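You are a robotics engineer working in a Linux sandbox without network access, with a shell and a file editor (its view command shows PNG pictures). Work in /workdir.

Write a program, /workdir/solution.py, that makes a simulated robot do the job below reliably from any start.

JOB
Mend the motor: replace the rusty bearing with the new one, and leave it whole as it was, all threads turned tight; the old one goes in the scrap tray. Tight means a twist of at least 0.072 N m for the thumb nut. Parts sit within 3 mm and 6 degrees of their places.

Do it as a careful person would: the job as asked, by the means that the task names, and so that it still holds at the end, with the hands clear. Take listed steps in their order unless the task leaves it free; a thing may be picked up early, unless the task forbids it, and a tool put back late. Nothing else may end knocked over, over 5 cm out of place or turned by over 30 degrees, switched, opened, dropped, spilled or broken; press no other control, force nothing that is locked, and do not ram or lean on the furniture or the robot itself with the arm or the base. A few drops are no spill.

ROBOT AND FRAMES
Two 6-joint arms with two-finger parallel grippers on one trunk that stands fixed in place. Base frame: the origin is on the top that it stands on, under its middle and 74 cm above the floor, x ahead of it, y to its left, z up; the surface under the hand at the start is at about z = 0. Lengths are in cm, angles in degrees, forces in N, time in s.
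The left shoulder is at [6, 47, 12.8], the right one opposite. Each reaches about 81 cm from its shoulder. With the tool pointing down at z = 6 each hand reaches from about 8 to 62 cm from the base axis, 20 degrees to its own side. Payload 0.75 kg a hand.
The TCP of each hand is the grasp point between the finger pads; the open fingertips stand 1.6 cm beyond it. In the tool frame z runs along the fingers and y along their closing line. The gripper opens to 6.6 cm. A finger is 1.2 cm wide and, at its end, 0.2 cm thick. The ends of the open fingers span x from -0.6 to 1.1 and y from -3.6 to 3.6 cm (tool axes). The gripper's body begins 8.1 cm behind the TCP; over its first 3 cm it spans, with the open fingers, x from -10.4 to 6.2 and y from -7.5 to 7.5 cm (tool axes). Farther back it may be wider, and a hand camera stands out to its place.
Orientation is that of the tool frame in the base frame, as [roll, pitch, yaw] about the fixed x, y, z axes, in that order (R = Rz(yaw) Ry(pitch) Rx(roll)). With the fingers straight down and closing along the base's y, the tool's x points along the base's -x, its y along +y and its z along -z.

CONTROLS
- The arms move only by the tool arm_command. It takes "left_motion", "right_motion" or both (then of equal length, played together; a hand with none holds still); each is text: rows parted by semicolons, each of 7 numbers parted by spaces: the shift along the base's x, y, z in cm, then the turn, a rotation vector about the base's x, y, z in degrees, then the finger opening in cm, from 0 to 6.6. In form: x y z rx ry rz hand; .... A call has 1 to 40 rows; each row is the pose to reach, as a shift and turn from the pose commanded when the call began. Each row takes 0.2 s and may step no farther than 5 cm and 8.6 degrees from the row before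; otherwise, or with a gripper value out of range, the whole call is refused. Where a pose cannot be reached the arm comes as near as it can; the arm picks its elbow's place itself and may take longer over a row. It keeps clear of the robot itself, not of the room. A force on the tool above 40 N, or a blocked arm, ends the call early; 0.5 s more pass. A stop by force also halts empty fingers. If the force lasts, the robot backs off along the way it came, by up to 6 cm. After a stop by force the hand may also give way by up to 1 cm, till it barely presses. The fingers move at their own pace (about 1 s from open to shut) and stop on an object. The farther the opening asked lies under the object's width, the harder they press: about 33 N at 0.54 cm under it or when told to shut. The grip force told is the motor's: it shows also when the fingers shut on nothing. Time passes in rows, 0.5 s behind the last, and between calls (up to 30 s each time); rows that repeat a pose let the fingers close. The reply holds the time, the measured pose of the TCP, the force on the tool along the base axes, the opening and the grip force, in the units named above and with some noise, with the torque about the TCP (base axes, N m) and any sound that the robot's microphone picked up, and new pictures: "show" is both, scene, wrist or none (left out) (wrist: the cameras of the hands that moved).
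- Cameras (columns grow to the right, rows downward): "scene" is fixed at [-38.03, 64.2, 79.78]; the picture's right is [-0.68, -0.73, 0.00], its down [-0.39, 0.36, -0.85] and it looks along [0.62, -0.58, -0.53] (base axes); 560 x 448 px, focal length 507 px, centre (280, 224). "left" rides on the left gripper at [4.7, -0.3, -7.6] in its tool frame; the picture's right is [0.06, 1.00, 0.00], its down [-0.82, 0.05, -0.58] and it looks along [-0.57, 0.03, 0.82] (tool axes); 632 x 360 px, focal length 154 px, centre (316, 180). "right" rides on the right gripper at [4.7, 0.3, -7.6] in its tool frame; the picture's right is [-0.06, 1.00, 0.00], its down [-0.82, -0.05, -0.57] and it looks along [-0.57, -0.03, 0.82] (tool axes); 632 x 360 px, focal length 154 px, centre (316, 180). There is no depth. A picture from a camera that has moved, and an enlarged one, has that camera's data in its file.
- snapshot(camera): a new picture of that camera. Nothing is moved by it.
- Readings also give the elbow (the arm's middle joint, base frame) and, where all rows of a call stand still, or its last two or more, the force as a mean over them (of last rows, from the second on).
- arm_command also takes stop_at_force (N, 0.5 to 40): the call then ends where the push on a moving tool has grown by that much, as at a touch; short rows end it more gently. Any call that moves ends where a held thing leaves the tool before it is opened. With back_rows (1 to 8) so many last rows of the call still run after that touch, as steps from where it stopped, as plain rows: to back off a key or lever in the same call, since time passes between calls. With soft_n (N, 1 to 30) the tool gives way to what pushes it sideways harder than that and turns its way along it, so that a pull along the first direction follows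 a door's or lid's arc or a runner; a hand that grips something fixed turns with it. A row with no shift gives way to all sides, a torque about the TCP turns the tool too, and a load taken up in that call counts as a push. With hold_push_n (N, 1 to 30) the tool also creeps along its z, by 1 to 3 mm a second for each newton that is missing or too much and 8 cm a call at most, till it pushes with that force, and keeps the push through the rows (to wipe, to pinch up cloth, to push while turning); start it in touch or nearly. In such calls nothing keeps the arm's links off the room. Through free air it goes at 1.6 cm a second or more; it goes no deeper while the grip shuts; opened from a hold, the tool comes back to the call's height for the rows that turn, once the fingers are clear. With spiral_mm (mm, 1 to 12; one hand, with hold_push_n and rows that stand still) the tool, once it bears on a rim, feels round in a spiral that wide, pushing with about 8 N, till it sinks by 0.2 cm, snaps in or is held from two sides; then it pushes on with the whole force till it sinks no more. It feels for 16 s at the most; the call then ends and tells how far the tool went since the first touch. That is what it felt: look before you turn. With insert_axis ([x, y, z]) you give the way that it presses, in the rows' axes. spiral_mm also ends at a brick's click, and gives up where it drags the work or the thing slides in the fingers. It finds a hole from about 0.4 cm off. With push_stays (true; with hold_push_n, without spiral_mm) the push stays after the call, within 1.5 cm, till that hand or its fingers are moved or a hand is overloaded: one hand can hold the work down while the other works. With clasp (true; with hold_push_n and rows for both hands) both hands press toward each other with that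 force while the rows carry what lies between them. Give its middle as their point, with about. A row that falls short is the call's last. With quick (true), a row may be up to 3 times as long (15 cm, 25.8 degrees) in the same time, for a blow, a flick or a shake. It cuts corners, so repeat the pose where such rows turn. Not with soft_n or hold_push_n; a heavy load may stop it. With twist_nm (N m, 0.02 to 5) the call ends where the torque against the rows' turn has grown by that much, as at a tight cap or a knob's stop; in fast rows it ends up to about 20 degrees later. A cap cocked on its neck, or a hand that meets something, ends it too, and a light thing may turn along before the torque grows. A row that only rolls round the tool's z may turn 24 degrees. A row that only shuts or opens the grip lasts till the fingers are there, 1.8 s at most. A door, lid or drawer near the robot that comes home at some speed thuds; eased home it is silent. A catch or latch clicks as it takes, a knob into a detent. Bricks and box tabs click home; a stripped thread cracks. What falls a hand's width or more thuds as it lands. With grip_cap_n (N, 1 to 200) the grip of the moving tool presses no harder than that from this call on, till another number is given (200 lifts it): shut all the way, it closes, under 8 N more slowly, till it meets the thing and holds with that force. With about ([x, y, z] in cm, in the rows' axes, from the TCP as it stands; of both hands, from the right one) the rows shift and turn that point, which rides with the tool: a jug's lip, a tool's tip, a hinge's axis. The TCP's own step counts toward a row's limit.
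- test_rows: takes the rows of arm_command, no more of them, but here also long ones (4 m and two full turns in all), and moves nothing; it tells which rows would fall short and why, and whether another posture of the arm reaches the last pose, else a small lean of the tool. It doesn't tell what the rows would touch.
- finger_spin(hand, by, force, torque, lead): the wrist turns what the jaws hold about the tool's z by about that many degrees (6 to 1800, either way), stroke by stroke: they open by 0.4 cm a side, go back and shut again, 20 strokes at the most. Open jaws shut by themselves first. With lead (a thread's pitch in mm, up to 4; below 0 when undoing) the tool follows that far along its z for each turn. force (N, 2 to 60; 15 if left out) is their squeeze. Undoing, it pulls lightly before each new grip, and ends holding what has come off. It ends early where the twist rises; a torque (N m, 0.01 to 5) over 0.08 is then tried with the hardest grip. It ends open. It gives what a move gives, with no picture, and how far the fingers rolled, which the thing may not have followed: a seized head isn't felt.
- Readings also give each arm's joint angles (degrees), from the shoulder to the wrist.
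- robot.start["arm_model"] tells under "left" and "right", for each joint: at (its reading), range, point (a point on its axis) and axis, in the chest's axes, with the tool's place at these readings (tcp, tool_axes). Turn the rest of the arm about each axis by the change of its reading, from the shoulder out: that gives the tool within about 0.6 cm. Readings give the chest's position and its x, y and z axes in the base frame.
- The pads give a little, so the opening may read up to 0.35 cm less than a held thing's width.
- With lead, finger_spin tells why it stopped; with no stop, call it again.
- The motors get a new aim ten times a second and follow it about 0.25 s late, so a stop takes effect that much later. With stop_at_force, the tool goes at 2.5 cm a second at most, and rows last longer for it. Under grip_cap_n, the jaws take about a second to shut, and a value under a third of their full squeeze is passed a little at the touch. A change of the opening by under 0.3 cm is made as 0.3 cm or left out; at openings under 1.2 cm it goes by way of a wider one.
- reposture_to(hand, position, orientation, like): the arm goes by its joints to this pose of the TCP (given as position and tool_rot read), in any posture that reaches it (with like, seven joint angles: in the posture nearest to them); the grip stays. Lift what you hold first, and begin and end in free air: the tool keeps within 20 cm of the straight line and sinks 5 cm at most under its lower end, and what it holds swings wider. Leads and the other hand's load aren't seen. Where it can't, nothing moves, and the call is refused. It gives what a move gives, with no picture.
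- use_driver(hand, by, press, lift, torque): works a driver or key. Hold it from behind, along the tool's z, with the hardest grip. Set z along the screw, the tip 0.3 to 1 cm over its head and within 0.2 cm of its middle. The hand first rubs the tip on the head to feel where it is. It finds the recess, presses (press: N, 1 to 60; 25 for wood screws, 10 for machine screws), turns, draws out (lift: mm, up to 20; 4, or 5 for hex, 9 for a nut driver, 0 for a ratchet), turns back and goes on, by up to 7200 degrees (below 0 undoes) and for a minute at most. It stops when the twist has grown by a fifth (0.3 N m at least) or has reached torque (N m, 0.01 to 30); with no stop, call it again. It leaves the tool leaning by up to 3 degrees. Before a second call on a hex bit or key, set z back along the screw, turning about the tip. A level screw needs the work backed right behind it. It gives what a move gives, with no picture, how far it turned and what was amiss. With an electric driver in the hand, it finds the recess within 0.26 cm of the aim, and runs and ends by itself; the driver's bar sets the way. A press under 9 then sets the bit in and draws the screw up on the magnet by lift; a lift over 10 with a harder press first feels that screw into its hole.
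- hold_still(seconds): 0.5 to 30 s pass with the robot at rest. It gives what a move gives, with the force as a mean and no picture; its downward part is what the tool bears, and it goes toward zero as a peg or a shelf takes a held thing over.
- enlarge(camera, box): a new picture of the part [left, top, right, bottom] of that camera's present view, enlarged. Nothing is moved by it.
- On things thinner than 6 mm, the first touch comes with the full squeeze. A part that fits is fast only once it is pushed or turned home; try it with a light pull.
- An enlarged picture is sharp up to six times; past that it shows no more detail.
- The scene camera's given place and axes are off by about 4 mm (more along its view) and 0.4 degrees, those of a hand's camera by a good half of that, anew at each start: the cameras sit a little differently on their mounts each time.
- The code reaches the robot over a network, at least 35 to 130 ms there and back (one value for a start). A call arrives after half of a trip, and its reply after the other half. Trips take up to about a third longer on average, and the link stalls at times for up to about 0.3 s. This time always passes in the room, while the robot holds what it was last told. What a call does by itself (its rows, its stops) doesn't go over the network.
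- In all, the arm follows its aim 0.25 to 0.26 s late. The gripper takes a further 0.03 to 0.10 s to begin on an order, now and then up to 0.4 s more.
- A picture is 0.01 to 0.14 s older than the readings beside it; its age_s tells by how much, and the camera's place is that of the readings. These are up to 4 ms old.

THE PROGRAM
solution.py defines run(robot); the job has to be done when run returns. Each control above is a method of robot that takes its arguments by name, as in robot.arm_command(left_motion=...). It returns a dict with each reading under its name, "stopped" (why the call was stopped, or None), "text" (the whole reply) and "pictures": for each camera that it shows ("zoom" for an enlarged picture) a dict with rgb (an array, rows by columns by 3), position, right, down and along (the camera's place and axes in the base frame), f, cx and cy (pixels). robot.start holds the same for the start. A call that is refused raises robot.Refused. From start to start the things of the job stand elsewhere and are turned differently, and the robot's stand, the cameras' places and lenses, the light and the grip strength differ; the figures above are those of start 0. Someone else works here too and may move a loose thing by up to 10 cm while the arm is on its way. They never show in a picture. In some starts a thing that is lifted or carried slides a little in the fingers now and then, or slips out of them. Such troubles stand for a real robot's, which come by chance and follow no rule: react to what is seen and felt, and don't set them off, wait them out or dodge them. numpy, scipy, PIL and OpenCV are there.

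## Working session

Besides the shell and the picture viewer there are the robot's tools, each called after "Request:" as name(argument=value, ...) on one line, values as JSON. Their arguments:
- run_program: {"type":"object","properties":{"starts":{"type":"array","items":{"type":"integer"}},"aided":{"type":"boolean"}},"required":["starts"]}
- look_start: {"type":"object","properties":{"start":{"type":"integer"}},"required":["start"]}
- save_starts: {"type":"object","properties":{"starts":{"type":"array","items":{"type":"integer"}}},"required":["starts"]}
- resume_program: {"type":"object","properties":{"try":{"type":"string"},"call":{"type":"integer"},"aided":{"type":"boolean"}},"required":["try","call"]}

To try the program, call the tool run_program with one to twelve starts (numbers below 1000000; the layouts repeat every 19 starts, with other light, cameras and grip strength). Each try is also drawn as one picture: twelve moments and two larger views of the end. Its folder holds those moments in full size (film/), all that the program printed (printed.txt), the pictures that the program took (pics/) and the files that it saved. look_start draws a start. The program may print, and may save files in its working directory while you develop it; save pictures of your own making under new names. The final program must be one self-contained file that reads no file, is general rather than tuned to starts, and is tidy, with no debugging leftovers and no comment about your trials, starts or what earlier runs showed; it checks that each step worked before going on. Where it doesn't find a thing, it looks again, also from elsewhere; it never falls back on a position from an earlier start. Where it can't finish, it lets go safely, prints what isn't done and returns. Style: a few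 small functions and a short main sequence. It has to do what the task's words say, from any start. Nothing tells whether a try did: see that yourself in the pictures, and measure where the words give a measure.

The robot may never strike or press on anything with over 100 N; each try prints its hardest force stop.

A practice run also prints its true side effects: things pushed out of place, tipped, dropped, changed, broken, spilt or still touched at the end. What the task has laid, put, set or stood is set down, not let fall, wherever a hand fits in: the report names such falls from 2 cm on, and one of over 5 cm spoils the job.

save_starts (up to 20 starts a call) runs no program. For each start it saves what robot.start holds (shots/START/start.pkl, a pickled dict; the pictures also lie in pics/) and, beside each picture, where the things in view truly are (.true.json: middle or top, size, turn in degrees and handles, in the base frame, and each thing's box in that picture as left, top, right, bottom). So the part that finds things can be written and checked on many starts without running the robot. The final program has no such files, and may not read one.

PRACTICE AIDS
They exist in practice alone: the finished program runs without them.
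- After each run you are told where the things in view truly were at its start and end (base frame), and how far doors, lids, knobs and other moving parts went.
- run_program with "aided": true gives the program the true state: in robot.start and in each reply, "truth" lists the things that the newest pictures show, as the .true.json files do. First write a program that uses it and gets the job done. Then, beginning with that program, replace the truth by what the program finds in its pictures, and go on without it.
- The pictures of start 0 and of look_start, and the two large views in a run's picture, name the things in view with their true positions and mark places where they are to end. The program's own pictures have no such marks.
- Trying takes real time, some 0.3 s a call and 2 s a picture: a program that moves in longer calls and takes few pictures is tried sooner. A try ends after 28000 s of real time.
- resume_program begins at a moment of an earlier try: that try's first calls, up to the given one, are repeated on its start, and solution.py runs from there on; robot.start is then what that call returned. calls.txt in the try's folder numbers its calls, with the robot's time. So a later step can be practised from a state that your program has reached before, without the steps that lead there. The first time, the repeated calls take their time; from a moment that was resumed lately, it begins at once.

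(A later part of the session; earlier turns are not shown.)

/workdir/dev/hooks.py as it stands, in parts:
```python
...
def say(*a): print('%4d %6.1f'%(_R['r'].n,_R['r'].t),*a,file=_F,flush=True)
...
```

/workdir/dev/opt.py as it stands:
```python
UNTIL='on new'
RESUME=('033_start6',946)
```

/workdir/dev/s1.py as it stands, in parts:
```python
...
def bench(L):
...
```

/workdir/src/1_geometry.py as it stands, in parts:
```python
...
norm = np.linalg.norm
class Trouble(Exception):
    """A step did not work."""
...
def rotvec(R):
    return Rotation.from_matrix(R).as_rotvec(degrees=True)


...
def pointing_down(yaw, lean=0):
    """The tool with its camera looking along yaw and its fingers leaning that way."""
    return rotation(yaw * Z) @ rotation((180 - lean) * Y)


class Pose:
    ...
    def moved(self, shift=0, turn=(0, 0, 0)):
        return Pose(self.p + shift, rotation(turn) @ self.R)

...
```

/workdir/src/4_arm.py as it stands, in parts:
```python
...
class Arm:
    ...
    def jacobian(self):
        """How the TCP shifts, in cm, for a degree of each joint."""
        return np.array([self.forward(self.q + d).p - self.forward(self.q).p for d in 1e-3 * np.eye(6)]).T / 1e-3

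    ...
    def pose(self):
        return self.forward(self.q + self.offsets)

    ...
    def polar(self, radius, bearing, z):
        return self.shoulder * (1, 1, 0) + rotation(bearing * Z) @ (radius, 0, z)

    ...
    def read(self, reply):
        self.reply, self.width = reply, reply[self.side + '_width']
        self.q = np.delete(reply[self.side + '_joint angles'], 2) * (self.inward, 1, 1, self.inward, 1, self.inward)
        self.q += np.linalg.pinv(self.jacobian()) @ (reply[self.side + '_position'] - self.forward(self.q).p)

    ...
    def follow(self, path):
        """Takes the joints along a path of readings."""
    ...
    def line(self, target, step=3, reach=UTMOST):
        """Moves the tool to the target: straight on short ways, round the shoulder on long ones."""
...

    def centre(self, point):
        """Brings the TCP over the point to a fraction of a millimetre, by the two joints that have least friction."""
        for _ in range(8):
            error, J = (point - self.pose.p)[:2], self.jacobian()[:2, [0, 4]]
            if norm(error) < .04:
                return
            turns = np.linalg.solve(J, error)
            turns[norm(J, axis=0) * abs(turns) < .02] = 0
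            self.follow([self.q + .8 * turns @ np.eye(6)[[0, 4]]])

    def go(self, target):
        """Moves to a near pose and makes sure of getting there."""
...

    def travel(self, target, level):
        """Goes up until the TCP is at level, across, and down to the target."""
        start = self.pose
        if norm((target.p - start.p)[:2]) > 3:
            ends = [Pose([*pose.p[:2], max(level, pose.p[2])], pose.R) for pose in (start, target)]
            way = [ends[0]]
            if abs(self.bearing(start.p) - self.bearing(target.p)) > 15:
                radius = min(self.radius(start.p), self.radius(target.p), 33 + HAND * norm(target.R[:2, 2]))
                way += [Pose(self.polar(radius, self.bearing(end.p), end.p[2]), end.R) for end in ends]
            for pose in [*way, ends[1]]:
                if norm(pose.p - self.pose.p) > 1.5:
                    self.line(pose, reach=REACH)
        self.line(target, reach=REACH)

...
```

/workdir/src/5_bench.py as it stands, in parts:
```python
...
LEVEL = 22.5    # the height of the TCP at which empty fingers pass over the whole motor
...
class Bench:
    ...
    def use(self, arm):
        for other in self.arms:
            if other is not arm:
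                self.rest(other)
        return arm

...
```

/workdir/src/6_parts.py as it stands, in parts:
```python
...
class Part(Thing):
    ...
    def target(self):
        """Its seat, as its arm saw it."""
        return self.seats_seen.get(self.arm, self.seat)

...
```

```bash
cd /workdir && cat src/6_parts.py src/7_job.py src/8_main.py
```

```text
# ---------------------------------------------------------------- finding and holding things

class Thing:
    """Something on the bench, and the pose in which it was seen last."""

    def __init__(self, name, shape, pose):
        self.name, self.shape, self.pose = name, shape, pose

    def on_motor(self):
        return self.pose.p[2] > 5

    def turns(self, step, most=180):
        """The turns about its axis that make it look different."""
        count = min(self.shape.symmetry // 2, most) // step
        return step * np.arange(-count, count + 1)


class Part(Thing):
    """A part of the motor.

    width: where the fingers take it; tips: how high above its foot they then end; gates: heights of its foot at which
    it is centred on its way down; pressing: for a push fit, the opening with which the fingertips press it home.
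    """
    pad, reach = PAD, REACH

    def __init__(self, name, shape, seat, arm, width, tips, gates, pressing=None):
        super().__init__(name, shape, seat)
        self.seat, self.arm, self.width, self.tips, self.gates, self.pressing = seat, arm, width, tips, gates, pressing
        self.opening, self.seats_seen = width + 1.3, {}
        self.grip = self.plan_grip()    # the tool's pose in the part's frame

    def plan_grip(self, least_lean=0):
        """The most upright grip with which the arm can lift the part off its seat."""
        for lean in range(least_lean, 40):
            R = pointing_down(self.arm.bearing(self.seat.p), lean)
            tool = Pose(self.seat.p - (*(R @ self.pad)[:2], (R @ TIP_CORNER)[2] - self.tips), R)
            if self.arm.comfortable(tool.moved(self.lift() * Z), self.reach):
                return self.seat.inverse() @ tool
        raise Trouble(f'the {self.name} is out of reach')

    def lift(self):
        return self.gates[0] + .7 - self.seat.p[2]

    def target(self):
        """Its seat, as its arm saw it."""
        return self.seats_seen.get(self.arm, self.seat)

    def level(self):
        """The height of the TCP at which it passes over the motor."""
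        return max(LEVEL, SHAFT_TOP + 2 + self.grip.p[2])

    def hover(self):
        return (self.pose @ self.grip).moved((self.shape.height - self.tips + 2) * Z)


class Nut(Part):
    """It is held on the axis of the last joint, with the fingers as upright as the arm can have them."""
    pad, reach = PAD * Z, UTMOST

    def lift(self):
        return .5


def look(arm, thing, span, turns=(0,)):
    """Looks for the thing within span of its last pose, which is updated; tells whether it was seen."""
    view = arm.view_of(thing.shape, thing.pose, span + .3)
    pose, _ = search(view, thing.shape, thing.pose, span, depths=(0, -.3, .3, -.7, .7), turns=turns)
    pose, share = refine(view, thing.shape, pose, (.5, .5, .5, 1.5, 1.5, 2 if thing.shape.symmetry else .01))
    seen = share > .6 and view.painted(thing.shape.paint, pose)[0] > .4
    if seen:
        thing.pose = pose
    return seen


def guesses(bench, arm, thing):
    """Where the thing may be: at its last place, near that, or anywhere on the table."""
    last = thing.pose
    yield last
    if last.p[2] < 5:
        arm.line(Pose(arm.polar(arm.radius(last.p) - 6, arm.bearing(last.p), LEVEL), pointing_down(arm.bearing(last.p))),
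                 reach=REACH)
        yield search(arm.view(), thing.shape, last, 14, turns=thing.turns(8))[0]
    bench.survey()
    yield from bench.candidates(thing.shape, thing.turns(8))[:3]


def best_turn(bench, part, pose, leans=(0,)):
    """The turn of the part's pose that leaves its look the same, and the grip, that give the hand most room."""
    arm, heights, options = part.arm, bench.relief(part), []
    for least_lean, turn in product(leans, range(-180, 180, 15)):
        grip = part.plan_grip(least_lean) if least_lean else part.grip
        turned = pose.moved(turn=turn * Z)
        roll = abs(arm.inverse(turned @ grip)[5])
        if turn % (part.shape.symmetry or 1) == 0 and roll < 150 and arm.comfortable(turned @ grip):
            room = min(bench.headroom(heights, (turned @ grip).moved(shift)) for shift in circle(1, 0, 4))
            options.append((100 * min(room, 1) - least_lean - abs(turn) / 10 - max(roll, 45) / 5, turned, grip))
    if not options:
        raise Trouble(f'the {part.name} is out of reach')
    return max(options, key=lambda option: option[0])[1:]


def find(bench, part):
    """Brings the open fingers over the part and sees exactly where it is."""
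    arm = part.arm
    for guess in guesses(bench, arm, part):
        part.pose, part.grip = guess, part.plan_grip()
        if not part.on_motor():
            part.pose, part.grip = best_turn(bench, part, guess.upright(), leans=(0, 10, 20, 30))
        bench.use(arm).opening = part.opening
        arm.travel(part.hover(), LEVEL)
        if look(arm, part, 2, part.turns(4)):
            return
    raise Trouble(f'the {part.name} was not found')


def close_in(part):
    """Lowers the open fingers round the part."""
    for rise in (part.shape.height - part.tips + .4, 0):
        part.arm.go((part.pose.upright() @ part.grip).moved(rise * Z))
        if not look(part.arm, part, .5):
            raise Trouble(f'the {part.name} is not between the fingers')
    part.arm.go(part.pose.upright() @ part.grip)


def grasp(part):
    arm = part.arm
    arm.fingers(0)
    if not -.36 < arm.width - part.width < .06:
        raise Trouble(f'the fingers did not get the {part.name}')
    arm.load = part


def see_in_hand(part):
    """Updates the grip from a look at the held part."""
    arm = part.arm
    part.pose = arm.pose @ part.grip.inverse()
    if arm.width < part.width - .5 or not any(look(arm, part, span, part.turns(3, 6)) for span in (.4, 1.2)):
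        raise Trouble(f'the {part.name} is not in the hand')
    part.grip = part.pose.inverse() @ arm.pose


def pull_off(part):
    """Draws a push fit off its seat."""
    arm, start = part.arm, part.arm.pose
    for rise in np.arange(.5, 6, .5):
        arm.strain(start.moved(rise * Z), 8)
        if arm.pose.p[2] > start.p[2] + 2:
            return
    raise Trouble(f'the {part.name} does not come off')


def take(bench, part):
    """Picks the part up, from the motor or from the table."""
    arm = part.arm
    if arm.load is not part:
        find(bench, part)
        close_in(part)
        if part.on_motor():
            part.seats_seen.setdefault(arm, part.pose)
        grasp(part)
        start = arm.pose
        if part.on_motor() and part.pressing:
            pull_off(part)
        arm.line(start.moved(max(part.gates[0] + .7 - part.pose.p[2] if part.on_motor() else 0, 1.5) * Z), step=1)
    see_in_hand(part)


def let_go(part):
    """Opens the fingers from a part that has come to rest; tells whether it is still seen there."""
    arm = part.arm
    arm.relax()
    part.pose = arm.pose @ part.grip.inverse()
    arm.fingers(part.opening)
    arm.load = None
    return look(arm, part, .6)


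def back_off(arm, rise=5):
    arm.line(arm.pose.moved(rise * Z))


def set_down(part, place):
    """Carries the held part to a place on the table or in the tray and lets go of it there."""
    arm = part.arm
    arm.travel((place @ part.grip).moved(4 * Z), part.level())
    see_in_hand(part)
    arm.go((place @ part.grip).moved(.9 * Z))
    arm.push_down(3)
    if abs((arm.pose @ part.grip.inverse()).p[2] - place.p[2]) > .9:
        raise Trouble(f'the {part.name} did not come down on its place')
    let_go(part)
    back_off(arm)


def parking_place(bench, part):
    """A bare place for the held part, near the motor and with room for the hand."""
    arm, heights = part.arm, bench.relief(part)
    room = distance_transform_edt(heights == 0) - part.shape.radius
    merit = 10 * np.minimum(room, 3.5 + part.shape.height / 2) - norm(bench.CELLS - bench.motor.p, axis=2)
    usable = (room > 2) & bench.parking_cells(arm)
    for place in bench.CELLS[usable][np.argsort(-merit[usable])]:
        pose = Pose(place, rotation((arm.bearing(place) - arm.bearing(part.seat.p)) * Z) @ part.seat.R)
        tools = [(pose @ part.grip).moved(shift) for shift in circle(2, 0, 4)]
        if all(bench.headroom(heights, tool) > 1 and arm.comfortable(tool) for tool in tools):
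            return pose
    raise Trouble(f'there is no room for the {part.name}')


# ---------------------------------------------------------------- the steps of the job

STROKE = 160          # the last joint turns a nut between minus and plus this angle
TIGHT = .11           # N m


def take_off(bench, part):
    take(bench, part)
    set_down(part, parking_place(bench, part))


def scrap(bench, part, tray):
    """Sets the part down in the middle of the tray."""
    arm = part.arm
    take(bench, part)
    for tray.pose in guesses(bench, arm, tray):
        bench.use(arm).travel(Pose(arm.polar(arm.radius(tray.pose.p) - 4, arm.bearing(tray.pose.p), 17),
                                   pointing_down(arm.bearing(tray.pose.p))), LEVEL)
        if look(arm, tray, 3, tray.turns(6)):
            middle = Pose((*tray.pose.p[:2], TRAY_FLOOR), part.pose.upright().R)
            return set_down(part, best_turn(bench, part, middle)[0])
    raise Trouble('the scrap tray was not found')


def lower_onto_seat(part):
    """Threads the held part on and lets it sink as far as it goes lightly."""
    arm, seat = part.arm, part.target()
    arm.travel((Pose((*seat.p[:2], part.gates[0] + .7), seat.R) @ part.grip), part.level())
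    for gate in part.gates:
        see_in_hand(part)
        arm.go(Pose((*seat.p[:2], gate), seat.R) @ part.grip)
    arm.push_down(4, seek=True)
    see_in_hand(part)
    if part.pose.p[2] > part.gates[-1] - .45:
        raise Trouble(f'the {part.name} did not slide on')


def press_home(part):
    """Presses on the top of a push fit with both fingertips."""
    arm, seat = part.arm, part.target()
    R = (seat.upright() @ part.plan_grip(3)).R
    home = Pose(seat(part.shape.height * Z) - R @ TIP_CORNER, R)
    above = home.moved((part.pose.p[2] - seat.p[2] + .6) * Z)
    arm.travel(above.moved(Z), LEVEL)
    arm.fingers(part.pressing)
    arm.go(above)
    for force in range(4, 41, 3):
        reply = arm.strain(Pose((*home.p[:2], max(arm.pose.p[2] - .3, home.p[2] - .1)), R), -force)
        if reply['stopped'] or 'snap' in str(reply.get('heard')):
            break
    arm.relax()
    arm.line(above)
    part.pose = seat


def seated(part, tolerance=.15):
    """Whether the part, as seen last, sits as it or its old fellow did."""
    error = part.target().inverse() @ part.pose
    turn = rotvec(error.R) * (1, 1, part.shape.symmetry > 0)
    return norm(error.p) < tolerance and norm(turn) < 4


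def put_on(bench, part):
    """Brings the part to its seat and makes sure that it is home."""
    if part.arm.load is part or not part.on_motor() or not part.pressing:
        take(bench, part)
        lower_onto_seat(part)
        let_go(part)
    if part.pressing:
        back_off(part.arm, part.shape.height - part.tips + 1)
        press_home(part)
        find(bench, part)
        close_in(part)
    back_off(part.arm, part.shape.height - part.tips + 1)
    if not seated(part):
        raise Trouble(f'the {part.name} is not home')


def stroke(nut, way):
    """Turns the nut by one stroke, to tighten (1) or to undo (-1); gives how far it went before it got tight."""
    arm = nut.arm
    arm.roll(-way * STROKE)
    tool = nut.target().upright() @ nut.plan_grip()
    arm.go(tool @ Pose(R=rotation((arm.q[5] + arm.offsets[5] - arm.inverse(tool)[5]) * Z)))
    grasp(nut)
    arm.load, start = None, arm.q[5]
    arm.roll(way * STROKE, may_stop=True, **(dict(twist_nm=TIGHT) if way > 0 else {}))
    turned = abs(arm.q[5] - start)
    arm.relax()
    arm.fingers(nut.opening)
    return turned


def undo(bench, nut):
    """Unscrews the nut and parks it."""
    if nut.on_motor() and nut.arm.load is not nut:
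        find(bench, nut)
        close_in(nut)
        nut.seats_seen.setdefault(nut.arm, nut.pose)
        for _ in range(9):
            stroke(nut, -1)
        nut.arm.roll(0)
        back_off(nut.arm, 2)
    take_off(bench, nut)


def do_up(bench, nut):
    """Sets the nut on its stud and turns it tight."""
    if nut.arm.load is nut or not nut.on_motor():
        take(bench, nut)
        lower_onto_seat(nut)
        let_go(nut)
    else:
        find(bench, nut)
        close_in(nut)
    tight = any(stroke(nut, 1) < 60 for _ in range(12))
    nut.arm.roll(0)
    close_in(nut)
    back_off(nut.arm, 2.5)
    if not (tight and seated(nut)):
        raise Trouble(f'a {nut.name} is not tight')


def locate_nuts(bench, fan):
    """The seats of the three nuts, from a look at their brass round the shaft."""
    arm, axis = bench.use(fan.arm), fan.target().upright(NUT_SEAT)
    bearing = arm.bearing(axis.p)
    for back in (4, 7, 2):
        arm.opening = WIDE
        arm.travel(Pose(arm.polar(arm.radius(axis.p) - back, bearing, LEVEL), pointing_down(bearing, 10)), LEVEL)
        view = arm.view_of(SHIELD, axis, 1.5)
        studs = [circle(STUD_CIRCLE, 0, 3) @ rotation(turn * Z).T for turn in range(0, 120, 2)]
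        brass = [view.painted(NUT.paint, axis, three).sum() for three in studs]
        if max(brass) > 1.2:
            return [Pose(axis.p + stud) for stud in studs[np.argmax(brass)]]
    raise Trouble('the thumb nuts were not found')


def recover(bench):
    """After a trouble: takes the strain off the arms, opens empty hands and lifts them clear."""
    for arm in bench.arms:
        arm.relax()
        if arm.load and arm.width < arm.load.width - .5:
            arm.load = None
        if not arm.load and arm.opening < arm.width:
            arm.fingers(min(arm.width + 1.3, WIDE))
        if arm.pose.p[2] < LEVEL - 1:
            back_off(arm, min(LEVEL - arm.pose.p[2], 8))


def persist(step, bench, *things):
    """Does a step, with new tries after troubles."""
    for tries_left in range(4, -1, -1):
        try:
            if tries_left < 4:
                recover(bench)
            return step(bench, *things)
        except (Trouble, bench.robot.Refused) as trouble:
            if not tries_left:
                raise Trouble(trouble)


def on_shaft(bench, z, turn=0):
    return Pose(bench.motor.p + z * Z, rotation(turn * Z))


def step_list(bench, S):
    def setup():
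        bench.calibrate()
        bench.survey()
        S['tray'] = tray = Thing('scrap tray', TRAY, bench.candidates(TRAY, range(0, 180, 10))[0])
        arm = bench.roomiest()
        S['cowl'] = Part('fan cowl', COWL, on_shaft(bench, COWL_SEAT), arm, 3.0, 8.78, (17.6, 14.2, 11.5), pressing=.8)
        S['collar'] = Part('collar', COLLAR, on_shaft(bench, 15.9), arm, 2.0, .2, (17.3,), pressing=1.1)
        S['fan'] = Part('fan wheel', FAN, on_shaft(bench, 13.7), arm, 2.2, .55, (17.3,))
        spare = bench.candidates(NEW_BEARING)[0]
        S['new'] = Part('new bearing', NEW_BEARING, on_shaft(bench, 11.4), bench.nearest(spare.p), 3.2, .25, (17.4, 14.0), pressing=1.6)
        S['new'].pose = spare
        S['old'] = Part('rusty bearing', OLD_BEARING, on_shaft(bench, 11.4), bench.nearest(tray.pose.p), 3.2, -.2, (17.4,), pressing=1.6)
        bench.things += [S[k] for k in ('tray', 'cowl', 'collar', 'fan', 'new', 'old')]

    def nuts():
        seats = persist(locate_nuts, bench, S['fan'])
        S['nuts'] = [Nut('thumb nut', NUT, seat, bench.nearest(seat.p), 1.7, .75, (13.6,)) for seat in seats]
        S['shield'] = Part('end shield', SHIELD, on_shaft(bench, 10.6, heading(seats[0].p - S['fan'].target().p)), S['fan'].arm, 4.3, 1.4, (17.4, 13.2))
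        bench.things += [*S['nuts'], S['shield']]

    def measure_seat():
        old, new = S['old'], S['new']
        scrapper = old.arm
        for old.arm in {new.arm} - {scrapper}:
            persist(find, bench, old)
            close_in(old)
            old.seats_seen[old.arm] = old.pose
            back_off(old.arm, 6)
        old.arm, new.seats_seen = scrapper, old.seats_seen

    yield 'setup', setup
    for k in ('cowl', 'collar', 'fan'):
        yield 'off ' + k, lambda: persist(take_off, bench, S[k])
    yield 'nuts', nuts
    for k in range(3):
        yield f'undo {k}', lambda: persist(undo, bench, S['nuts'][k])
    yield 'off shield', lambda: persist(take_off, bench, S['shield'])
    yield 'seat', measure_seat
    yield 'scrap', lambda: persist(scrap, bench, S['old'], S['tray'])
    for k in ('new', 'shield'):
        yield 'on ' + k, lambda: persist(put_on, bench, S[k])
    for k in (2, 1, 0):
        yield f'do up {k}', lambda: persist(do_up, bench, S['nuts'][k])
    for k in ('fan', 'collar', 'cowl'):
        yield 'on ' + k, lambda: persist(put_on, bench, S[k])
    yield 'rest', lambda: [bench.rest(arm) for arm in bench.arms]
```

```bash
cd /workdir && cat dev/b.sh dev/build.py dev/hooks.py dev/x.py dev/core.py dev/logs.py dev/ck.py dev/mont.py
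```

```text
#!/bin/bash
# usage: b.sh [UNTIL] [run call] ; extra code in dev/x.py when X=1
cd /workdir; : > dev/opt.py
[ -n "$1" ] && [ "$1" != - ] && echo "UNTIL='$1'" >> dev/opt.py
[ -n "$2" ] && echo "RESUME=('$2',$3)" >> dev/opt.py
python3 dev/build.py hooks opt ${X:+x}
import glob,sys
src=''.join(open(f).read() for f in sorted(glob.glob('/workdir/src/[0-9]*.py'))).rstrip()+'\n'
for f in sys.argv[1:]: src+='\n\n'+open('/workdir/dev/'+f+'.py').read()
open('/workdir/solution.py','w').write(src); compile(src,'solution.py','exec'); print(len(src.splitlines()),'lines')
# ======== DEV HOOKS ========
import pickle as _pk, time as _time, os as _os, sys as _sys, io as _io
np.set_printoptions(precision=2,suppress=True,linewidth=200)
LOG=[]; _R={}; _F=open('log.txt','a')
class Spy:
    def __init__(s,r): s._r=r; s.start=r.start; s.Refused=r.Refused; s.n=0; s.t=0; s.truth=r.start.get('truth')
    def __getattr__(s,name):
        if name.startswith('_'): raise AttributeError(name)
        def f(**k):
            try: r=getattr(s._r,name)(**k)
            except s.Refused as e: s.n+=1; say('REFUSED',name,str(e)[:200]); raise
            s.n+=1; s.t=r.get('time',s.t)
            if r.get('truth'): s.truth=r['truth']
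            if r.get('stopped'): say('STOP',name,r['stopped'][:170])
            if r.get('heard'): say('HEARD',r['heard'])
            if 'spiral_mm' in k: say('SPIRAL',[l for l in r['text'].split('\n') if 'touch' in l or 'spiral' in l or 'felt' in l][:2])
            return r
        return f
def say(*a): print('%4d %6.1f'%(_R['r'].n,_R['r'].t),*a,file=_F,flush=True)
def _pack(v): return dict(jpg=cv2.imencode('.jpg',v.rgb,[1,97,cv2.IMWRITE_JPEG_SAMPLING_FACTOR,0x111111])[1],free=np.packbits(v.free>.5),f=v.f,centre=v.centre,camera=(v.camera.p,v.camera.R))
def keep(tag,view,**k): LOG.append(dict(tag=tag,n=_R['r'].n,view=_pack(view),truth=_R['r'].truth,**k))
def flush(): _pk.dump(LOG,open('log.pkl','wb')); _pk.dump(TRACE,open('trace.pkl','wb'))
def _wrap(owner,name,after):
    old=getattr(owner,name) if isinstance(owner,type) else owner[name]
    def new(*a,**k):
        r=old(*a,**k); after(r,*a,**k); return r
    setattr(owner,name,new) if isinstance(owner,type) else owner.__setitem__(name,new)
G=globals()
_wrap(G,'fit_motor',lambda r,view,guess:(say('motor',r[0].p,rotvec(r[0].R),'%.2f'%r[1])))
_wrap(G,'solve_calibration',lambda r,arms,sights,guess:(len(sights)%4==0 or r[1].max()>3) and say('solve',r[0].p,'%.2f'%heading(r[0].R[:,0]),[a.offsets for a in arms],r[1]))
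_wrap(G,'refine',lambda r,view,*a,**k:_R.update(fit=(view,*r)))
def _truth(name,p):
    key={'collar':'collar','rusty bearing':'bearing','new bearing':'bearing'}.get(name,name)
    T=[t for t in _R['r'].truth or [] if key in t['name'] and 'centre' in t]
    if not T: return ''
    t=min(T,key=lambda t:norm(np.array(t['centre'][:2])-p[:2])); return 'true %s foot %.1f tilt %s yaw %s'%(t['centre'][:2],t['foot_top_z'][0],t['tilt'],t['yaw'])
def _look(r,arm,thing,span,turns=None):
    view,pose,share=_R['fit']; shape=[k for k,v in G.items() if v is thing.shape]
    rel=arm.pose.inverse()(pose.p)
    say('look' if r else 'MISS',thing.name,arm.side[0],span,pose.p,'tilt',np.round(np.degrees(pose.R[:2,2]),1),'yaw %.1f'%heading(pose.R[:,0]),'%.2f/%.2f'%(share,view.painted(thing.shape.paint,pose)[0]),'rel',rel,'w%.2f'%arm.width,_truth(thing.name,pose.p))
    keep('look',view,name=thing.name,shape=shape,pose=(pose.p,pose.R),share=share,ok=r,tool=(arm.pose.p,arm.pose.R),width=arm.width,span=span)
_wrap(G,'look',_look)
def _st(arm): return arm.pose.p,'F',np.array(arm.reply[arm.side+'_contact_force']),'w%.2f'%arm.width
_wrap(Arm,'go',lambda r,arm,t:(norm(arm.pose.p-t.p)>.12 or norm(rotvec(t.R@arm.pose.R.T))>1) and say('  go err',arm.pose.p-t.p,'%.1f'%norm(rotvec(t.R@arm.pose.R.T))))
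_wrap(Arm,'push_down',lambda r,arm,*a,**k:say('  push_down',*_st(arm)))
_wrap(Arm,'strain',lambda r,arm,t,f:say('  strain',f,'%.2f'%t.p[2],*_st(arm)))
_wrap(Arm,'roll',lambda r,arm,a,**k:arm.opening==0 and say('  roll',a,'%.0f'%arm.q[5],*_st(arm),'Tz',arm.reply[arm.side+'_wrist_torque'][2]))
_wrap(G,'grasp',lambda r,part:isinstance(part,Nut) or say('  grasp',*_st(part.arm)))
_wrap(G,'parking_place',lambda r,b,part:say('  park',part.name,r.p))
_wrap(Bench,'survey',lambda r,b:([keep('survey',v) for v in b.views],say('survey')))
_T=Trouble.__init__
def _ti(s,*a): _T(s,*a); say('TROUBLE',*a); _R.setdefault('troubles',[]).append('%d %s'%(_R['r'].n,str(a[0])[:50]))
Trouble.__init__=_ti
TRACE=[]
_send=Arm.send
def _tsend(arm,commands,may_stop=False,**o):
    a=(arm.command.copy(),arm.q.copy()); r=_send(arm,commands,may_stop,**o)
    TRACE.append(dict(n=_R['r'].n,side=arm.side,c0=a[0],q0=a[1],c1=arm.command.copy(),q1=arm.q.copy(),rows=len(commands),by=[_sys._getframe(k).f_code.co_name for k in (1,2,3,4)],opt=list(o),stopped=r['stopped'],load=arm.load and arm.load.name,opening=arm.opening,F=r[arm.side+'_contact_force'])); return r
Arm.send=_tsend
class _P(_pk.Pickler):
    def persistent_id(s,o):
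        if o is _R['r']: return 'robot'
        if isinstance(o,Shape): return [k for k,v in G.items() if v is o][0]
        if isinstance(o,type) and G.get(o.__name__) is o: return o.__name__
        if isinstance(o,View): return 'none'
class _U(_pk.Unpickler):
    def persistent_load(s,k): return _R['r'] if k=='robot' else G.get(k)
def run(robot):
    _R['r']=robot=Spy(robot); done=None
    if RESUME:
        bench,S,done,robot.n=_U(open('/workdir/runs/%s/ck%d.pkl'%RESUME,'rb')).load()
        for arm in bench.arms: arm.read(robot.start)
        PATCH(bench,S)
    else: bench,S=Bench(robot),{}
    try:
        for name,step in step_list(bench,S):
            if done:
                done=None if name==done else done; continue
            say('=====',name); step(); _P(open('ck%d.pkl'%robot.n,'wb')).dump((bench,S,name,robot.n))
            if name==UNTIL: break
        print('finished',name,robot.n,robot.t)
    except Trouble as e: print('GAVE UP in',name,e)
    finally: flush(); print(_R.get('troubles',[])[:8])
RESUME=None; UNTIL=None
def PATCH(bench,S): pass
def put_on(bench,part):
    arm=part.arm; r=bench.robot; bench.use(arm)
    for k,(yaw,lean) in enumerate(((45,0),(135,0),(90,40))):
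        arm.travel(Pose((25,-22,22),pointing_down(yaw,lean)),LEVEL)
        v=bench.scene_view(); u=v.project(arm.pose([0,0,-8])); 
        p=r.enlarge(camera='scene',box=[int(u[0]-90),int(u[1]-72),int(u[0]+90),int(u[1]+72)])['pictures']['zoom']
        keep('hand',View(p,camera_pose(p)),tool=(arm.pose.p,arm.pose.R))
    o=bench.arms[0]; o.travel(Pose((28,8,14+12),pointing_down(-90,65)),30)
    for k,(yaw,lean) in enumerate(((0,0),(90,0),(160,0))):
        arm.travel(Pose((28,-18,22),pointing_down(yaw,lean)),LEVEL)
        keep('hand',o.view(arm.pose(np.vstack([circle(11,2,8),circle(11,-22,8)]))),tool=(arm.pose.p,arm.pose.R))
import glob,pickle,sys,json,time
sys.path.insert(0,'/workdir/dev')
for f in sorted(glob.glob('/workdir/src/[0-9]*.py')): exec(compile(open(f).read(),f,'exec'))
from see import sheet
import kin
np.set_printoptions(precision=2,suppress=True,linewidth=200)
def draw(view,items,k=1,gap=6):
    im=cv2.resize(view.rgb,None,fx=k,fy=k,interpolation=cv2.INTER_CUBIC)
    cs,_=cv2.findContours((view.free<.5).astype(np.uint8),cv2.RETR_LIST,cv2.CHAIN_APPROX_NONE); cv2.drawContours(im,[c*k for c in cs],-1,(255,0,255),1)
    for shape,pose in items:
        for u,v in (view.edges(shape,pose,gap)[1]+.5)*k-.5:
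            if abs(u)<1e4 and abs(v)<1e4: cv2.circle(im,(int(round(u*4)),int(round(v*4))),4,(0,255,255),-1,cv2.LINE_AA,2)
    return im
def bundle(make,g,items,sig=.15,iters=4,slack=(2,2,2,5,5,5),reaches=(4,3,2,2),least=.4,fixed=()):
    """items: [view,pose(,slack)]; g: parameters; make(g)->Shape"""
    from scipy.spatial import cKDTree
    keys=[k for k in g if k not in fixed]; g0=dict(g)
    for it in range(iters):
        H=np.eye(len(keys))/sig**2; b=-np.array([g[k]-g0[k] for k in keys])/sig**2; sc=[]; rms=[]
        for item in items:
            view,pose=item[:2]; sl=np.array(item[2] if len(item)>2 else slack,float); sh=make(g)
            pose,s=refine(view,sh,pose,sl,reaches); item[1]=pose; sc.append(s)
            if s<least: continue
            P,uv,n=view.edges(sh,pose,4); r,w,_=nearest_edges(view,uv,n,reaches[-1]); w=w/(1+(3*r/reaches[-1])**2)**2/4
            J=np.stack([((view.project(pose.moved(d[:3],d[3:])(P))-uv)*n).sum(1)/1e-3 for d in 1e-3*np.eye(6)],1)
            eye=pose.inverse()(view.camera.p); gap=.25*view.pixel_size(pose.p); P1=sh.outline(eye,gap)[0]; a=P1[cKDTree(P1).query(P)[1]]; G=[]
            for k in keys:
                P2=make({**g,k:g[k]+.02}).outline(eye,gap)[0]; d,i=cKDTree(P2).query(a)
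                G.append(((view.project(pose(P2[i]))-view.project(pose(a)))*n).sum(1)/.02*(d<.06))
            G=np.array(G).T; A=np.linalg.inv(J.T@(J*w[:,None])+np.diag(1/sl**2)); B=J.T@(G*w[:,None])
            H+=G.T@(G*w[:,None])-B.T@A@B; b+=G.T@(w*r)-B.T@A@(J.T@(w*r)); rms.append(np.sqrt((w*r*r).sum()/w.sum()))
        g={**g,**{k:g[k]+x for k,x in zip(keys,np.linalg.solve(H,b))}}
        if it>=iters-2: print(it,{k:round(float(v),3) for k,v in g.items()},'score',np.round(sc,2),'rms %.2f'%np.median(rms))
    return g
from core import *
def unpack(d):
    rgb=cv2.imdecode(d['jpg'],1)
    v=View(dict(rgb=rgb,f=d['f'],cx=d['centre'][0]+.5,cy=d['centre'][1]+.5),Pose(*d['camera']))
    v.free=np.unpackbits(d['free'])[:rgb.shape[0]*rgb.shape[1]].reshape(rgb.shape[:2]).astype(np.float32)
    gx, gy = cv2.Sobel(v.image, -1, 1, 0) / 8, cv2.Sobel(v.image, -1, 0, 1) / 8
    directions = np.dstack([(gx * gx - gy * gy).sum(2), 2 * (gx * gy).sum(2)])
    v.grain = cv2.GaussianBlur(directions * (v.free / ((gx * gx + gy * gy).sum(2) + 12))[..., None], (0, 0), 2)
    return v
def load(run): return pickle.load(open(glob.glob('/workdir/runs/%s*/log.pkl'%run if '_' not in run else '/workdir/runs/%s/log.pkl'%run)[0],'rb'))
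def trace(run): return pickle.load(open('/workdir/runs/%s/trace.pkl'%run,'rb'))
def mkarm(side):
    a=Arm.__new__(Arm); a.side=side; a.inward=-1 if side=='left' else 1; a.shoulder=np.array([6,-47*a.inward,12.8]); a.offsets=np.zeros(6); return a
from logs import *
import pickle as _pk
G=globals()
class _U(_pk.Unpickler):
    def persistent_load(s,k): return None if k=='robot' else G.get(k)
def ck(run,n): return _U(open('/workdir/runs/%s/ck%d.pkl'%(run,n),'rb')).load()
def mapim(h,k=4): return cv2.resize(cv2.applyColorMap((np.sqrt(h/30)*255).astype(np.uint8),cv2.COLORMAP_VIRIDIS)[::-1,::-1,::-1],None,fx=k,fy=k,interpolation=cv2.INTER_NEAREST)
import sys,glob
from PIL import Image, ImageDraw
def mont(files,out,cols=3,w=632):
    ims=[Image.open(f).convert('RGB') for f in files]
    ims=[i.resize((w,round(i.height*w/i.width))) if i.width!=w else i for i in ims]
    rows=[ims[i:i+cols] for i in range(0,len(ims),cols)]
    H=[max(i.height for i in r) for r in rows]
    M=Image.new('RGB',(w*min(cols,len(ims)),sum(H))); y=0;k=0
    for r,h in zip(rows,H):
        for x,i in enumerate(r):
            M.paste(i,(x*w,y)); ImageDraw.Draw(M).text((x*w+3,y+2),files[k].split('/')[-1],fill=(255,255,0)); k+=1
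        y+=h
    M.save(out)
if __name__=='__main__':
    mont(sys.argv[3:],'/tmp/m.png',int(sys.argv[1]),int(sys.argv[2]))
```

```bash
cd /workdir; ls runs/033_start0 runs/033_start0/film | head -60; tail -60 runs/033_start0/log.txt
```

```text
runs/033_start0:
calls.txt
ck133.pkl
ck175.pkl
ck211.pkl
ck216.pkl
ck364.pkl
ck520.pkl
ck671.pkl
ck719.pkl
ck767.pkl
ck83.pkl
ck857.pkl
ck934.pkl
film
film.png
log.pkl
log.txt
pics
printed.txt
solution.py
trace.pkl

runs/033_start0/film:
00_0s.png
01_40s.png
02_78s.png
03_127s.png
04_180s.png
05_280s.png
06_388s.png
07_567s.png
08_665s.png
09_819s.png
10_963s.png
11_1108s.png
 772  873.1 look new bearing r 2 [ 9.89 -6.13  0.16] tilt [-0.2  0.3] yaw 45.0 0.80/1.00 rel [ 1.05 -0.47  5.71] w4.49 true [9.5, -6.6] foot 0.0 tilt 0 yaw -85.0
 778  877.7 look new bearing r 0.5 [ 9.86 -6.12  0.17] tilt [-0.9  0. ] yaw 45.0 0.71/1.00 rel [ 1.2  -0.02  3.49] w4.49 true [9.5, -6.6] foot 0.0 tilt 0 yaw -85.0
 781  880.4   go err [-0.01 -0.   -0.15] 0.5
 782  880.4 look new bearing r 0.5 [ 9.88 -6.14  0.16] tilt [-0.9 -0.1] yaw 45.0 0.72/1.00 rel [ 0.62 -0.03  1.85] w4.49 true [9.5, -6.6] foot 0.0 tilt 0 yaw -85.0
 786  884.0   grasp [ 9.9  -6.19  2.19] F [1.  4.6 0. ] w3.09
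 788  885.0 look new bearing r 0.4 [ 9.86 -6.32  1.42] tilt [-0.7  0.3] yaw 45.4 0.68/1.00 rel [ 0.59 -0.01  1.92] w3.09 true [9.5, -6.8] foot 1.2 tilt 0 yaw -85.0
 793  892.1 look new bearing r 0.4 [25.48 -0.54 18.42] tilt [ 0.3 -1.8] yaw -0.2 0.78/1.00 rel [ 0.56 -0.01  1.97] w3.09 true [25.0, -1.1] foot 18.2 tilt 1 yaw -131.0
 796  894.6   go err [ 0.02  0.02 -0.56] 0.3
 797  894.6 look new bearing r 0.4 [25.37 -0.46 16.85] tilt [-0.  -0.2] yaw -0.2 0.80/1.00 rel [ 0.56 -0.01  1.96] w3.09 true [24.9, -1.0] foot 16.7 tilt 0 yaw -131.0
 800  913.9 SPIRAL ['the right tool went since the first touch: [-0.03, 0.04, -0.51]']
 802  915.7   push_down [25.35 -0.5  15.13] F [-0.2  0.   4.7] w3.07
 803  915.7 look new bearing r 0.4 [25.43 -0.4  13.1 ] tilt [-0.4 -0.8] yaw -0.5 0.72/0.92 rel [ 0.58 -0.01  1.94] w3.07 true [25.0, -1.0] foot 13.0 tilt 0 yaw -130.0
 806  917.9 look new bearing r 0.6 [25.43 -0.43 13.12] tilt [-0.2 -0.6] yaw -0.6 0.76/0.92 rel [ 0.52 -0.    1.91] w4.47 true [25.0, -1.0] foot 13.0 tilt 0 yaw -130.0
 813  924.6   go err [ 0.01 -0.   -0.21] 0.4
 814  925.8   strain -4 16.50 [25.64  0.25 16.46] F [ 2.8  9.4 16. ] w1.57
 815  926.7   strain -7 16.16 [25.66  0.28 16.44] F [ 1.4  2.3 15. ] w1.57
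 816  927.5   strain -10 16.14 [25.66  0.29 16.37] F [ 2.9  6.4 22.4] w1.57
 817  928.3   strain -13 16.07 [25.64  0.22 16.18] F [ 3.1  6.6 21. ] w1.57
 818  929.2   strain -16 15.88 [25.62  0.18 15.96] F [ 1.8  4.1 21.9] w1.57
 819  930.2   strain -19 15.66 [25.62  0.19 15.67] F [ 1.7  3.9 22.8] w1.57
 820  931.2   strain -22 15.37 [25.63  0.18 15.05] F [ 3.7  8.  24.2] w1.57
 821  932.1   strain -25 14.77 [25.63  0.22 14.96] F [ 4.8 10.7 34.1] w1.57
 822  932.9   strain -28 14.77 [25.63  0.22 14.97] F [ 4.2  6.7 33.6] w1.57
 823  933.9 STOP arm_command stopped in row 1 (right hand): the force on the tool passed its limit at 40 N (the readings are from after the stop); the commanded pose is now the measured one
 825  935.7   strain -31 14.77 [25.65  0.23 14.94] F [ 0.7 -0.9  8.1] w1.57
 829  938.4 look new bearing r 2 [25.39 -0.51 11.59] tilt [ 0.1 -1.5] yaw -0.0 0.83/0.92 rel [0.37 0.05 5.19] w4.47 true [25.0, -1.0] foot 11.4 tilt 1 yaw -130.0
 835  942.8 look new bearing r 0.5 [25.41 -0.5  11.58] tilt [ 0.3 -1.5] yaw -0.0 0.80/0.87 rel [ 0.28 -0.05  3.62] w4.47 true [25.0, -1.0] foot 11.4 tilt 1 yaw -130.0
 845  950.1 look new bearing r 0.5 [25.4  -0.49 11.53] tilt [ 0.4 -1.3] yaw -0.0 0.77/0.92 rel [ 0.36 -0.04  1.95] w4.47 true [25.0, -1.0] foot 11.4 tilt 1 yaw -130.0
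 856  958.7   go err [-0.06 -0.12 -0.35] 0.9
 857  959.4 ===== on shield
 864  970.1 look end shield l 2 [41.22 31.91 -0.02] tilt [0.1 0.2] yaw 46.0 0.85/1.00 rel [0.99 0.1  6.52] w5.63 true [41.7, 31.7] foot 0.0 tilt 0 yaw -45.0
 870  976.9 look end shield l 0.5 [41.2  31.9  -0.02] tilt [0.1 0.2] yaw 46.1 0.82/1.00 rel [ 0.5  -0.02  4.82] w5.63 true [41.7, 31.7] foot 0.0 tilt 0 yaw -45.0
 882  985.6 look end shield l 0.5 [41.2  31.9  -0.05] tilt [0.1 0.2] yaw 46.2 0.82/1.00 rel [0.45 0.02 3.12] w5.63 true [41.7, 31.7] foot 0.0 tilt 0 yaw -45.0
 887  990.5   grasp [41.46 31.74  2.98] F [ 0.2 -0.5  0.8] w4.22
 889  991.4 look end shield l 0.4 [40.89 32.03  0.99] tilt [0.3 0. ] yaw 46.3 0.81/1.00 rel [0.41 0.   2.98] w4.22 true [41.4, 31.8] foot 1.0 tilt 0 yaw -44.0
 890  993.5 STOP arm_command stopped in row 4 (left hand): the held thing left the tool; the commanded pose is now the measured one
 892  995.4 TROUBLE stopped in row 4 (left hand): the held thing left the tool; the commanded pose is now the measured one
 897  999.7 look end shield l 2 [40.94 31.8   0.  ] tilt [0.1 0.1] yaw 46.7 0.82/1.00 rel [ 0.98 -0.06  8.38] w5.54 true [41.4, 31.6] foot 0.0 tilt 0 yaw -44.0
 899 1003.6 look end shield l 0.5 [40.95 31.79 -0.02] tilt [0.1 0.1] yaw 46.9 0.84/1.00 rel [ 0.54 -0.05  5.01] w5.54 true [41.4, 31.6] foot 0.0 tilt 0 yaw -44.0
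 902 1005.5 look end shield l 0.5 [40.94 31.79 -0.04] tilt [0.  0.2] yaw 47.0 0.80/1.00 rel [ 0.4  -0.05  2.96] w5.54 true [41.4, 31.6] foot 0.0 tilt 0 yaw -44.0
 909 1011.7   grasp [41.16 31.69  3.03] F [ 3.  -1.6  1. ] w4.22
 911 1012.6 look end shield l 0.4 [40.74 31.92  1.16] tilt [0.1 0.1] yaw 47.1 0.83/1.00 rel [0.39 0.01 3.03] w4.22 true [41.3, 31.7] foot 1.2 tilt 0 yaw -44.0
 917 1021.2 look end shield l 0.4 [25.55 -0.52 18.12] tilt [-0.4  0.4] yaw 1.2 0.84/1.00 rel [0.39 0.   3.05] w4.22 true [25.8, -1.1] foot 17.9 tilt 0 yaw -90.0
 921 1023.8 look end shield l 0.4 [25.41 -0.4  17.38] tilt [0.  0.1] yaw 0.7 0.84/1.00 rel [0.39 0.   3.04] w4.22 true [25.7, -1.0] foot 17.1 tilt 0 yaw -90.0
 927 1034.9 STOP arm_command stopped in row 3 (left hand): it sank and bears again, or is held from two sides; the commanded pose is now the measured one
 927 1034.9 SPIRAL ['the left tool went since the first touch: [-0.08, 0.21, -1.93]']
 929 1036.7   push_down [25.53 -0.73 13.78] F [-1.   1.   5.6] w4.22
 930 1036.7 look end shield l 0.4 [25.45 -0.5  10.77] tilt [-0.   0.3] yaw 1.4 0.81/0.96 rel [0.41 0.   2.99] w4.22 true [25.7, -1.0] foot 10.6 tilt 0 yaw -90.0
 933 1039.1 look end shield l 0.6 [25.43 -0.47 10.78] tilt [0.1 0.3] yaw 1.4 0.79/1.00 rel [ 0.41 -0.03  3.  ] w5.63 true [25.7, -1.0] foot 10.6 tilt 0 yaw -90.0
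 934 1040.1 ===== do up 2
 941 1053.5 MISS thumb nut r 2 [  4.57 -17.56   0.79] tilt [0. 0.] yaw 24.4 0.00/0.00 rel [0.23 0.4  4.63] w2.96 true [10.4, -16.6] foot 0.0 tilt 0 yaw -82.0
 945 1057.6 MISS thumb nut r 2 [  6.19 -22.86   0.32] tilt [0.  0.1] yaw 24.4 0.51/1.00 rel [0.24 0.31 5.76] w2.96 true [5.6, -23.1] foot -0.3 tilt 90 yaw -139.0
 970 1090.5 survey
 974 1097.2 MISS thumb nut r 2 [  6.02 -23.05   0.52] tilt [-0.   0.1] yaw 0.0 0.43/1.00 rel [ 0.71 -0.09  5.2 ] w2.96 true [5.6, -23.1] foot -0.3 tilt 90 yaw -139.0
 974 1097.2 TROUBLE the thumb nut is out of reach
 978 1101.3 TROUBLE the thumb nut is out of reach
 981 1104.0 TROUBLE the thumb nut is out of reach
 984 1106.3 TROUBLE the thumb nut is out of reach
 986 1107.9 TROUBLE the thumb nut is out of reach
 986 1107.9 TROUBLE the thumb nut is out of reach
```

View /workdir/start0/pics/000_scene.png

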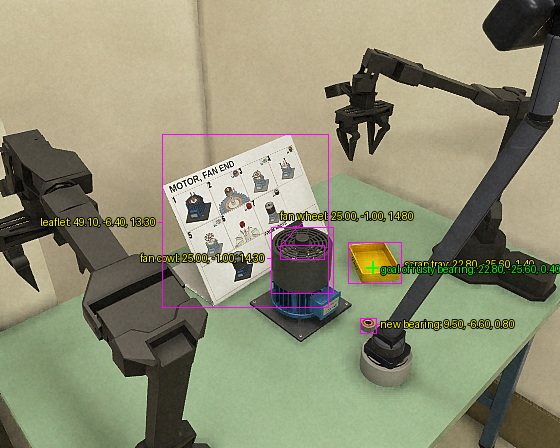

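```bash
cd /workdir && python3 - <<'E'
import re
p='src/4_arm.py'; s=open(p).read()
a=s.index('    def centre(self, point):'); b=s.index('    def travel(self, target, level):')
s=s[:a]+'''    def go(self, target, play=.12):
        """Moves to a near pose and settles on it, in height within play, by the joints that have least friction."""
        if norm(target.p - self.pose.p) > .5 or norm(rotvec(target.R @ self.pose.R.T)) > 1.2:
            self.line(target, step=1.5)
        pressed = 0
        for _ in range(9):
            error, J = target.p - self.pose.p, self.jacobian()
            pressed += max(-error[2] - play, 0)
            if pressed > 1.2 or norm(error) > 2:
                raise Trouble('the hand met something')
            if abs(error[2]) < play and norm(error[:2]) < .05:
                return
            joints = [0, 4] if abs(error[2]) < play else [0, 4, 2]
            J = J[:len(joints), joints]
            turns = J.T @ np.linalg.solve(J @ J.T + .002 * np.eye(len(joints)), error[:len(joints)])
            turns[norm(J, axis=0) * abs(turns) < .02] = 0
            self.follow([self.q + .85 * turns @ np.eye(6)[joints]])

'''+s[b:]
open(p,'w').write(s)
E
cat > dev/x.py <<'E'
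def put_on(bench,part):
    rng=np.random.default_rng(1); out=[]
    for arm in bench.arms:
        bench.use(arm); arm.opening=4
        for r,b,z,lean in ((30,40,6,0),(45,25,6,0),(48,60,24,0),(52,60,24,12),(38,30,14,0)):
            b*=arm.inward; P=Pose(arm.polar(r,b,z),pointing_down(b,lean))
            arm.travel(P.moved(2.5*Z),LEVEL+4)
            for k in range(3):
                T=P.moved(np.r_[rng.normal(0,.25,2),(0,-1.5,-1.5)[k]]); n=bench.robot.n; arm.go(T)
                say('GO',r,z,'q2 %.0f'%arm.q[2],bench.robot.n-n,arm.pose.p-T.p,'%.1f'%norm(rotvec(T.R@arm.pose.R.T)))
    raise SystemExit
E
sed -i 's/^_wrap(Arm,.go.,lambda r,arm,t:/_wrap(Arm,"go",lambda r,arm,t,*a,**k:/' dev/hooks.py
X=1 dev/b.sh - 033_start0 767
```

```text
1207 lines
```

```bash
cd /workdir && sed -i 's/^def put_on/def take_off/; s/raise SystemExit/G["UNTIL"]="off cowl"/' dev/x.py && X=1 dev/b.sh - 033_start0 83
```

```text
1207 lines
```

Request:
resume_program(try="033_start0", call=83, aided=true)

```text
start 0: the program ran to its end; ended at 710 s after 616 calls; force stops 5, the hardest at 54 N; side effects: motor end leaflet is still touched; picture: runs/036_start0/film.png
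truly, at the start (base frame, cm): new bearing middle [9.5, -6.6, 0.8], turned -85.0 degrees; fan wheel middle [25.0, -1.0, 14.8], turned -90.0 degrees; fan cowl middle [25.0, -1.0, 14.3], turned -90.0 degrees; scrap tray top [22.8, -25.6, 0.4], turned 146.0 degrees; scrap tray middle [22.8, -25.6, 1.4], turned 146.0 degrees; leaflet middle [49.1, -6.4, 13.3], turned -87.0 degrees
truly, at the end (base frame, cm): new bearing middle [9.5, -6.6, 0.8], turned -85.0 degrees; fan wheel middle [25.0, -1.0, 14.8], turned -90.0 degrees; fan cowl middle [25.0, -1.0, 14.3], turned -90.0 degrees; scrap tray top [22.8, -25.6, 0.4], turned 146.0 degrees; leaflet middle [49.1, -6.4, 13.3], turned -87.0 degrees; scrap tray middle [22.8, -25.6, 1.4], turned 146.0 degrees
GAVE UP in off cowl stopped in row 7 (right hand): the force on the tool passed its limit at 54 N (the readings are from after the stop); the commanded pose is now the measured one
['220 stopped in row 7 (right hand): the force on the to', '345 stopped in row 7 (right hand): the force on the to', '464 stopped in row 6 (right hand): the force on the to', '587 stopped in row 7 (right hand): the force on the to', '699 stopped in row 7 (right hand): the force on the to', '699 stopped in row 7 (right hand): the force on the to']
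```

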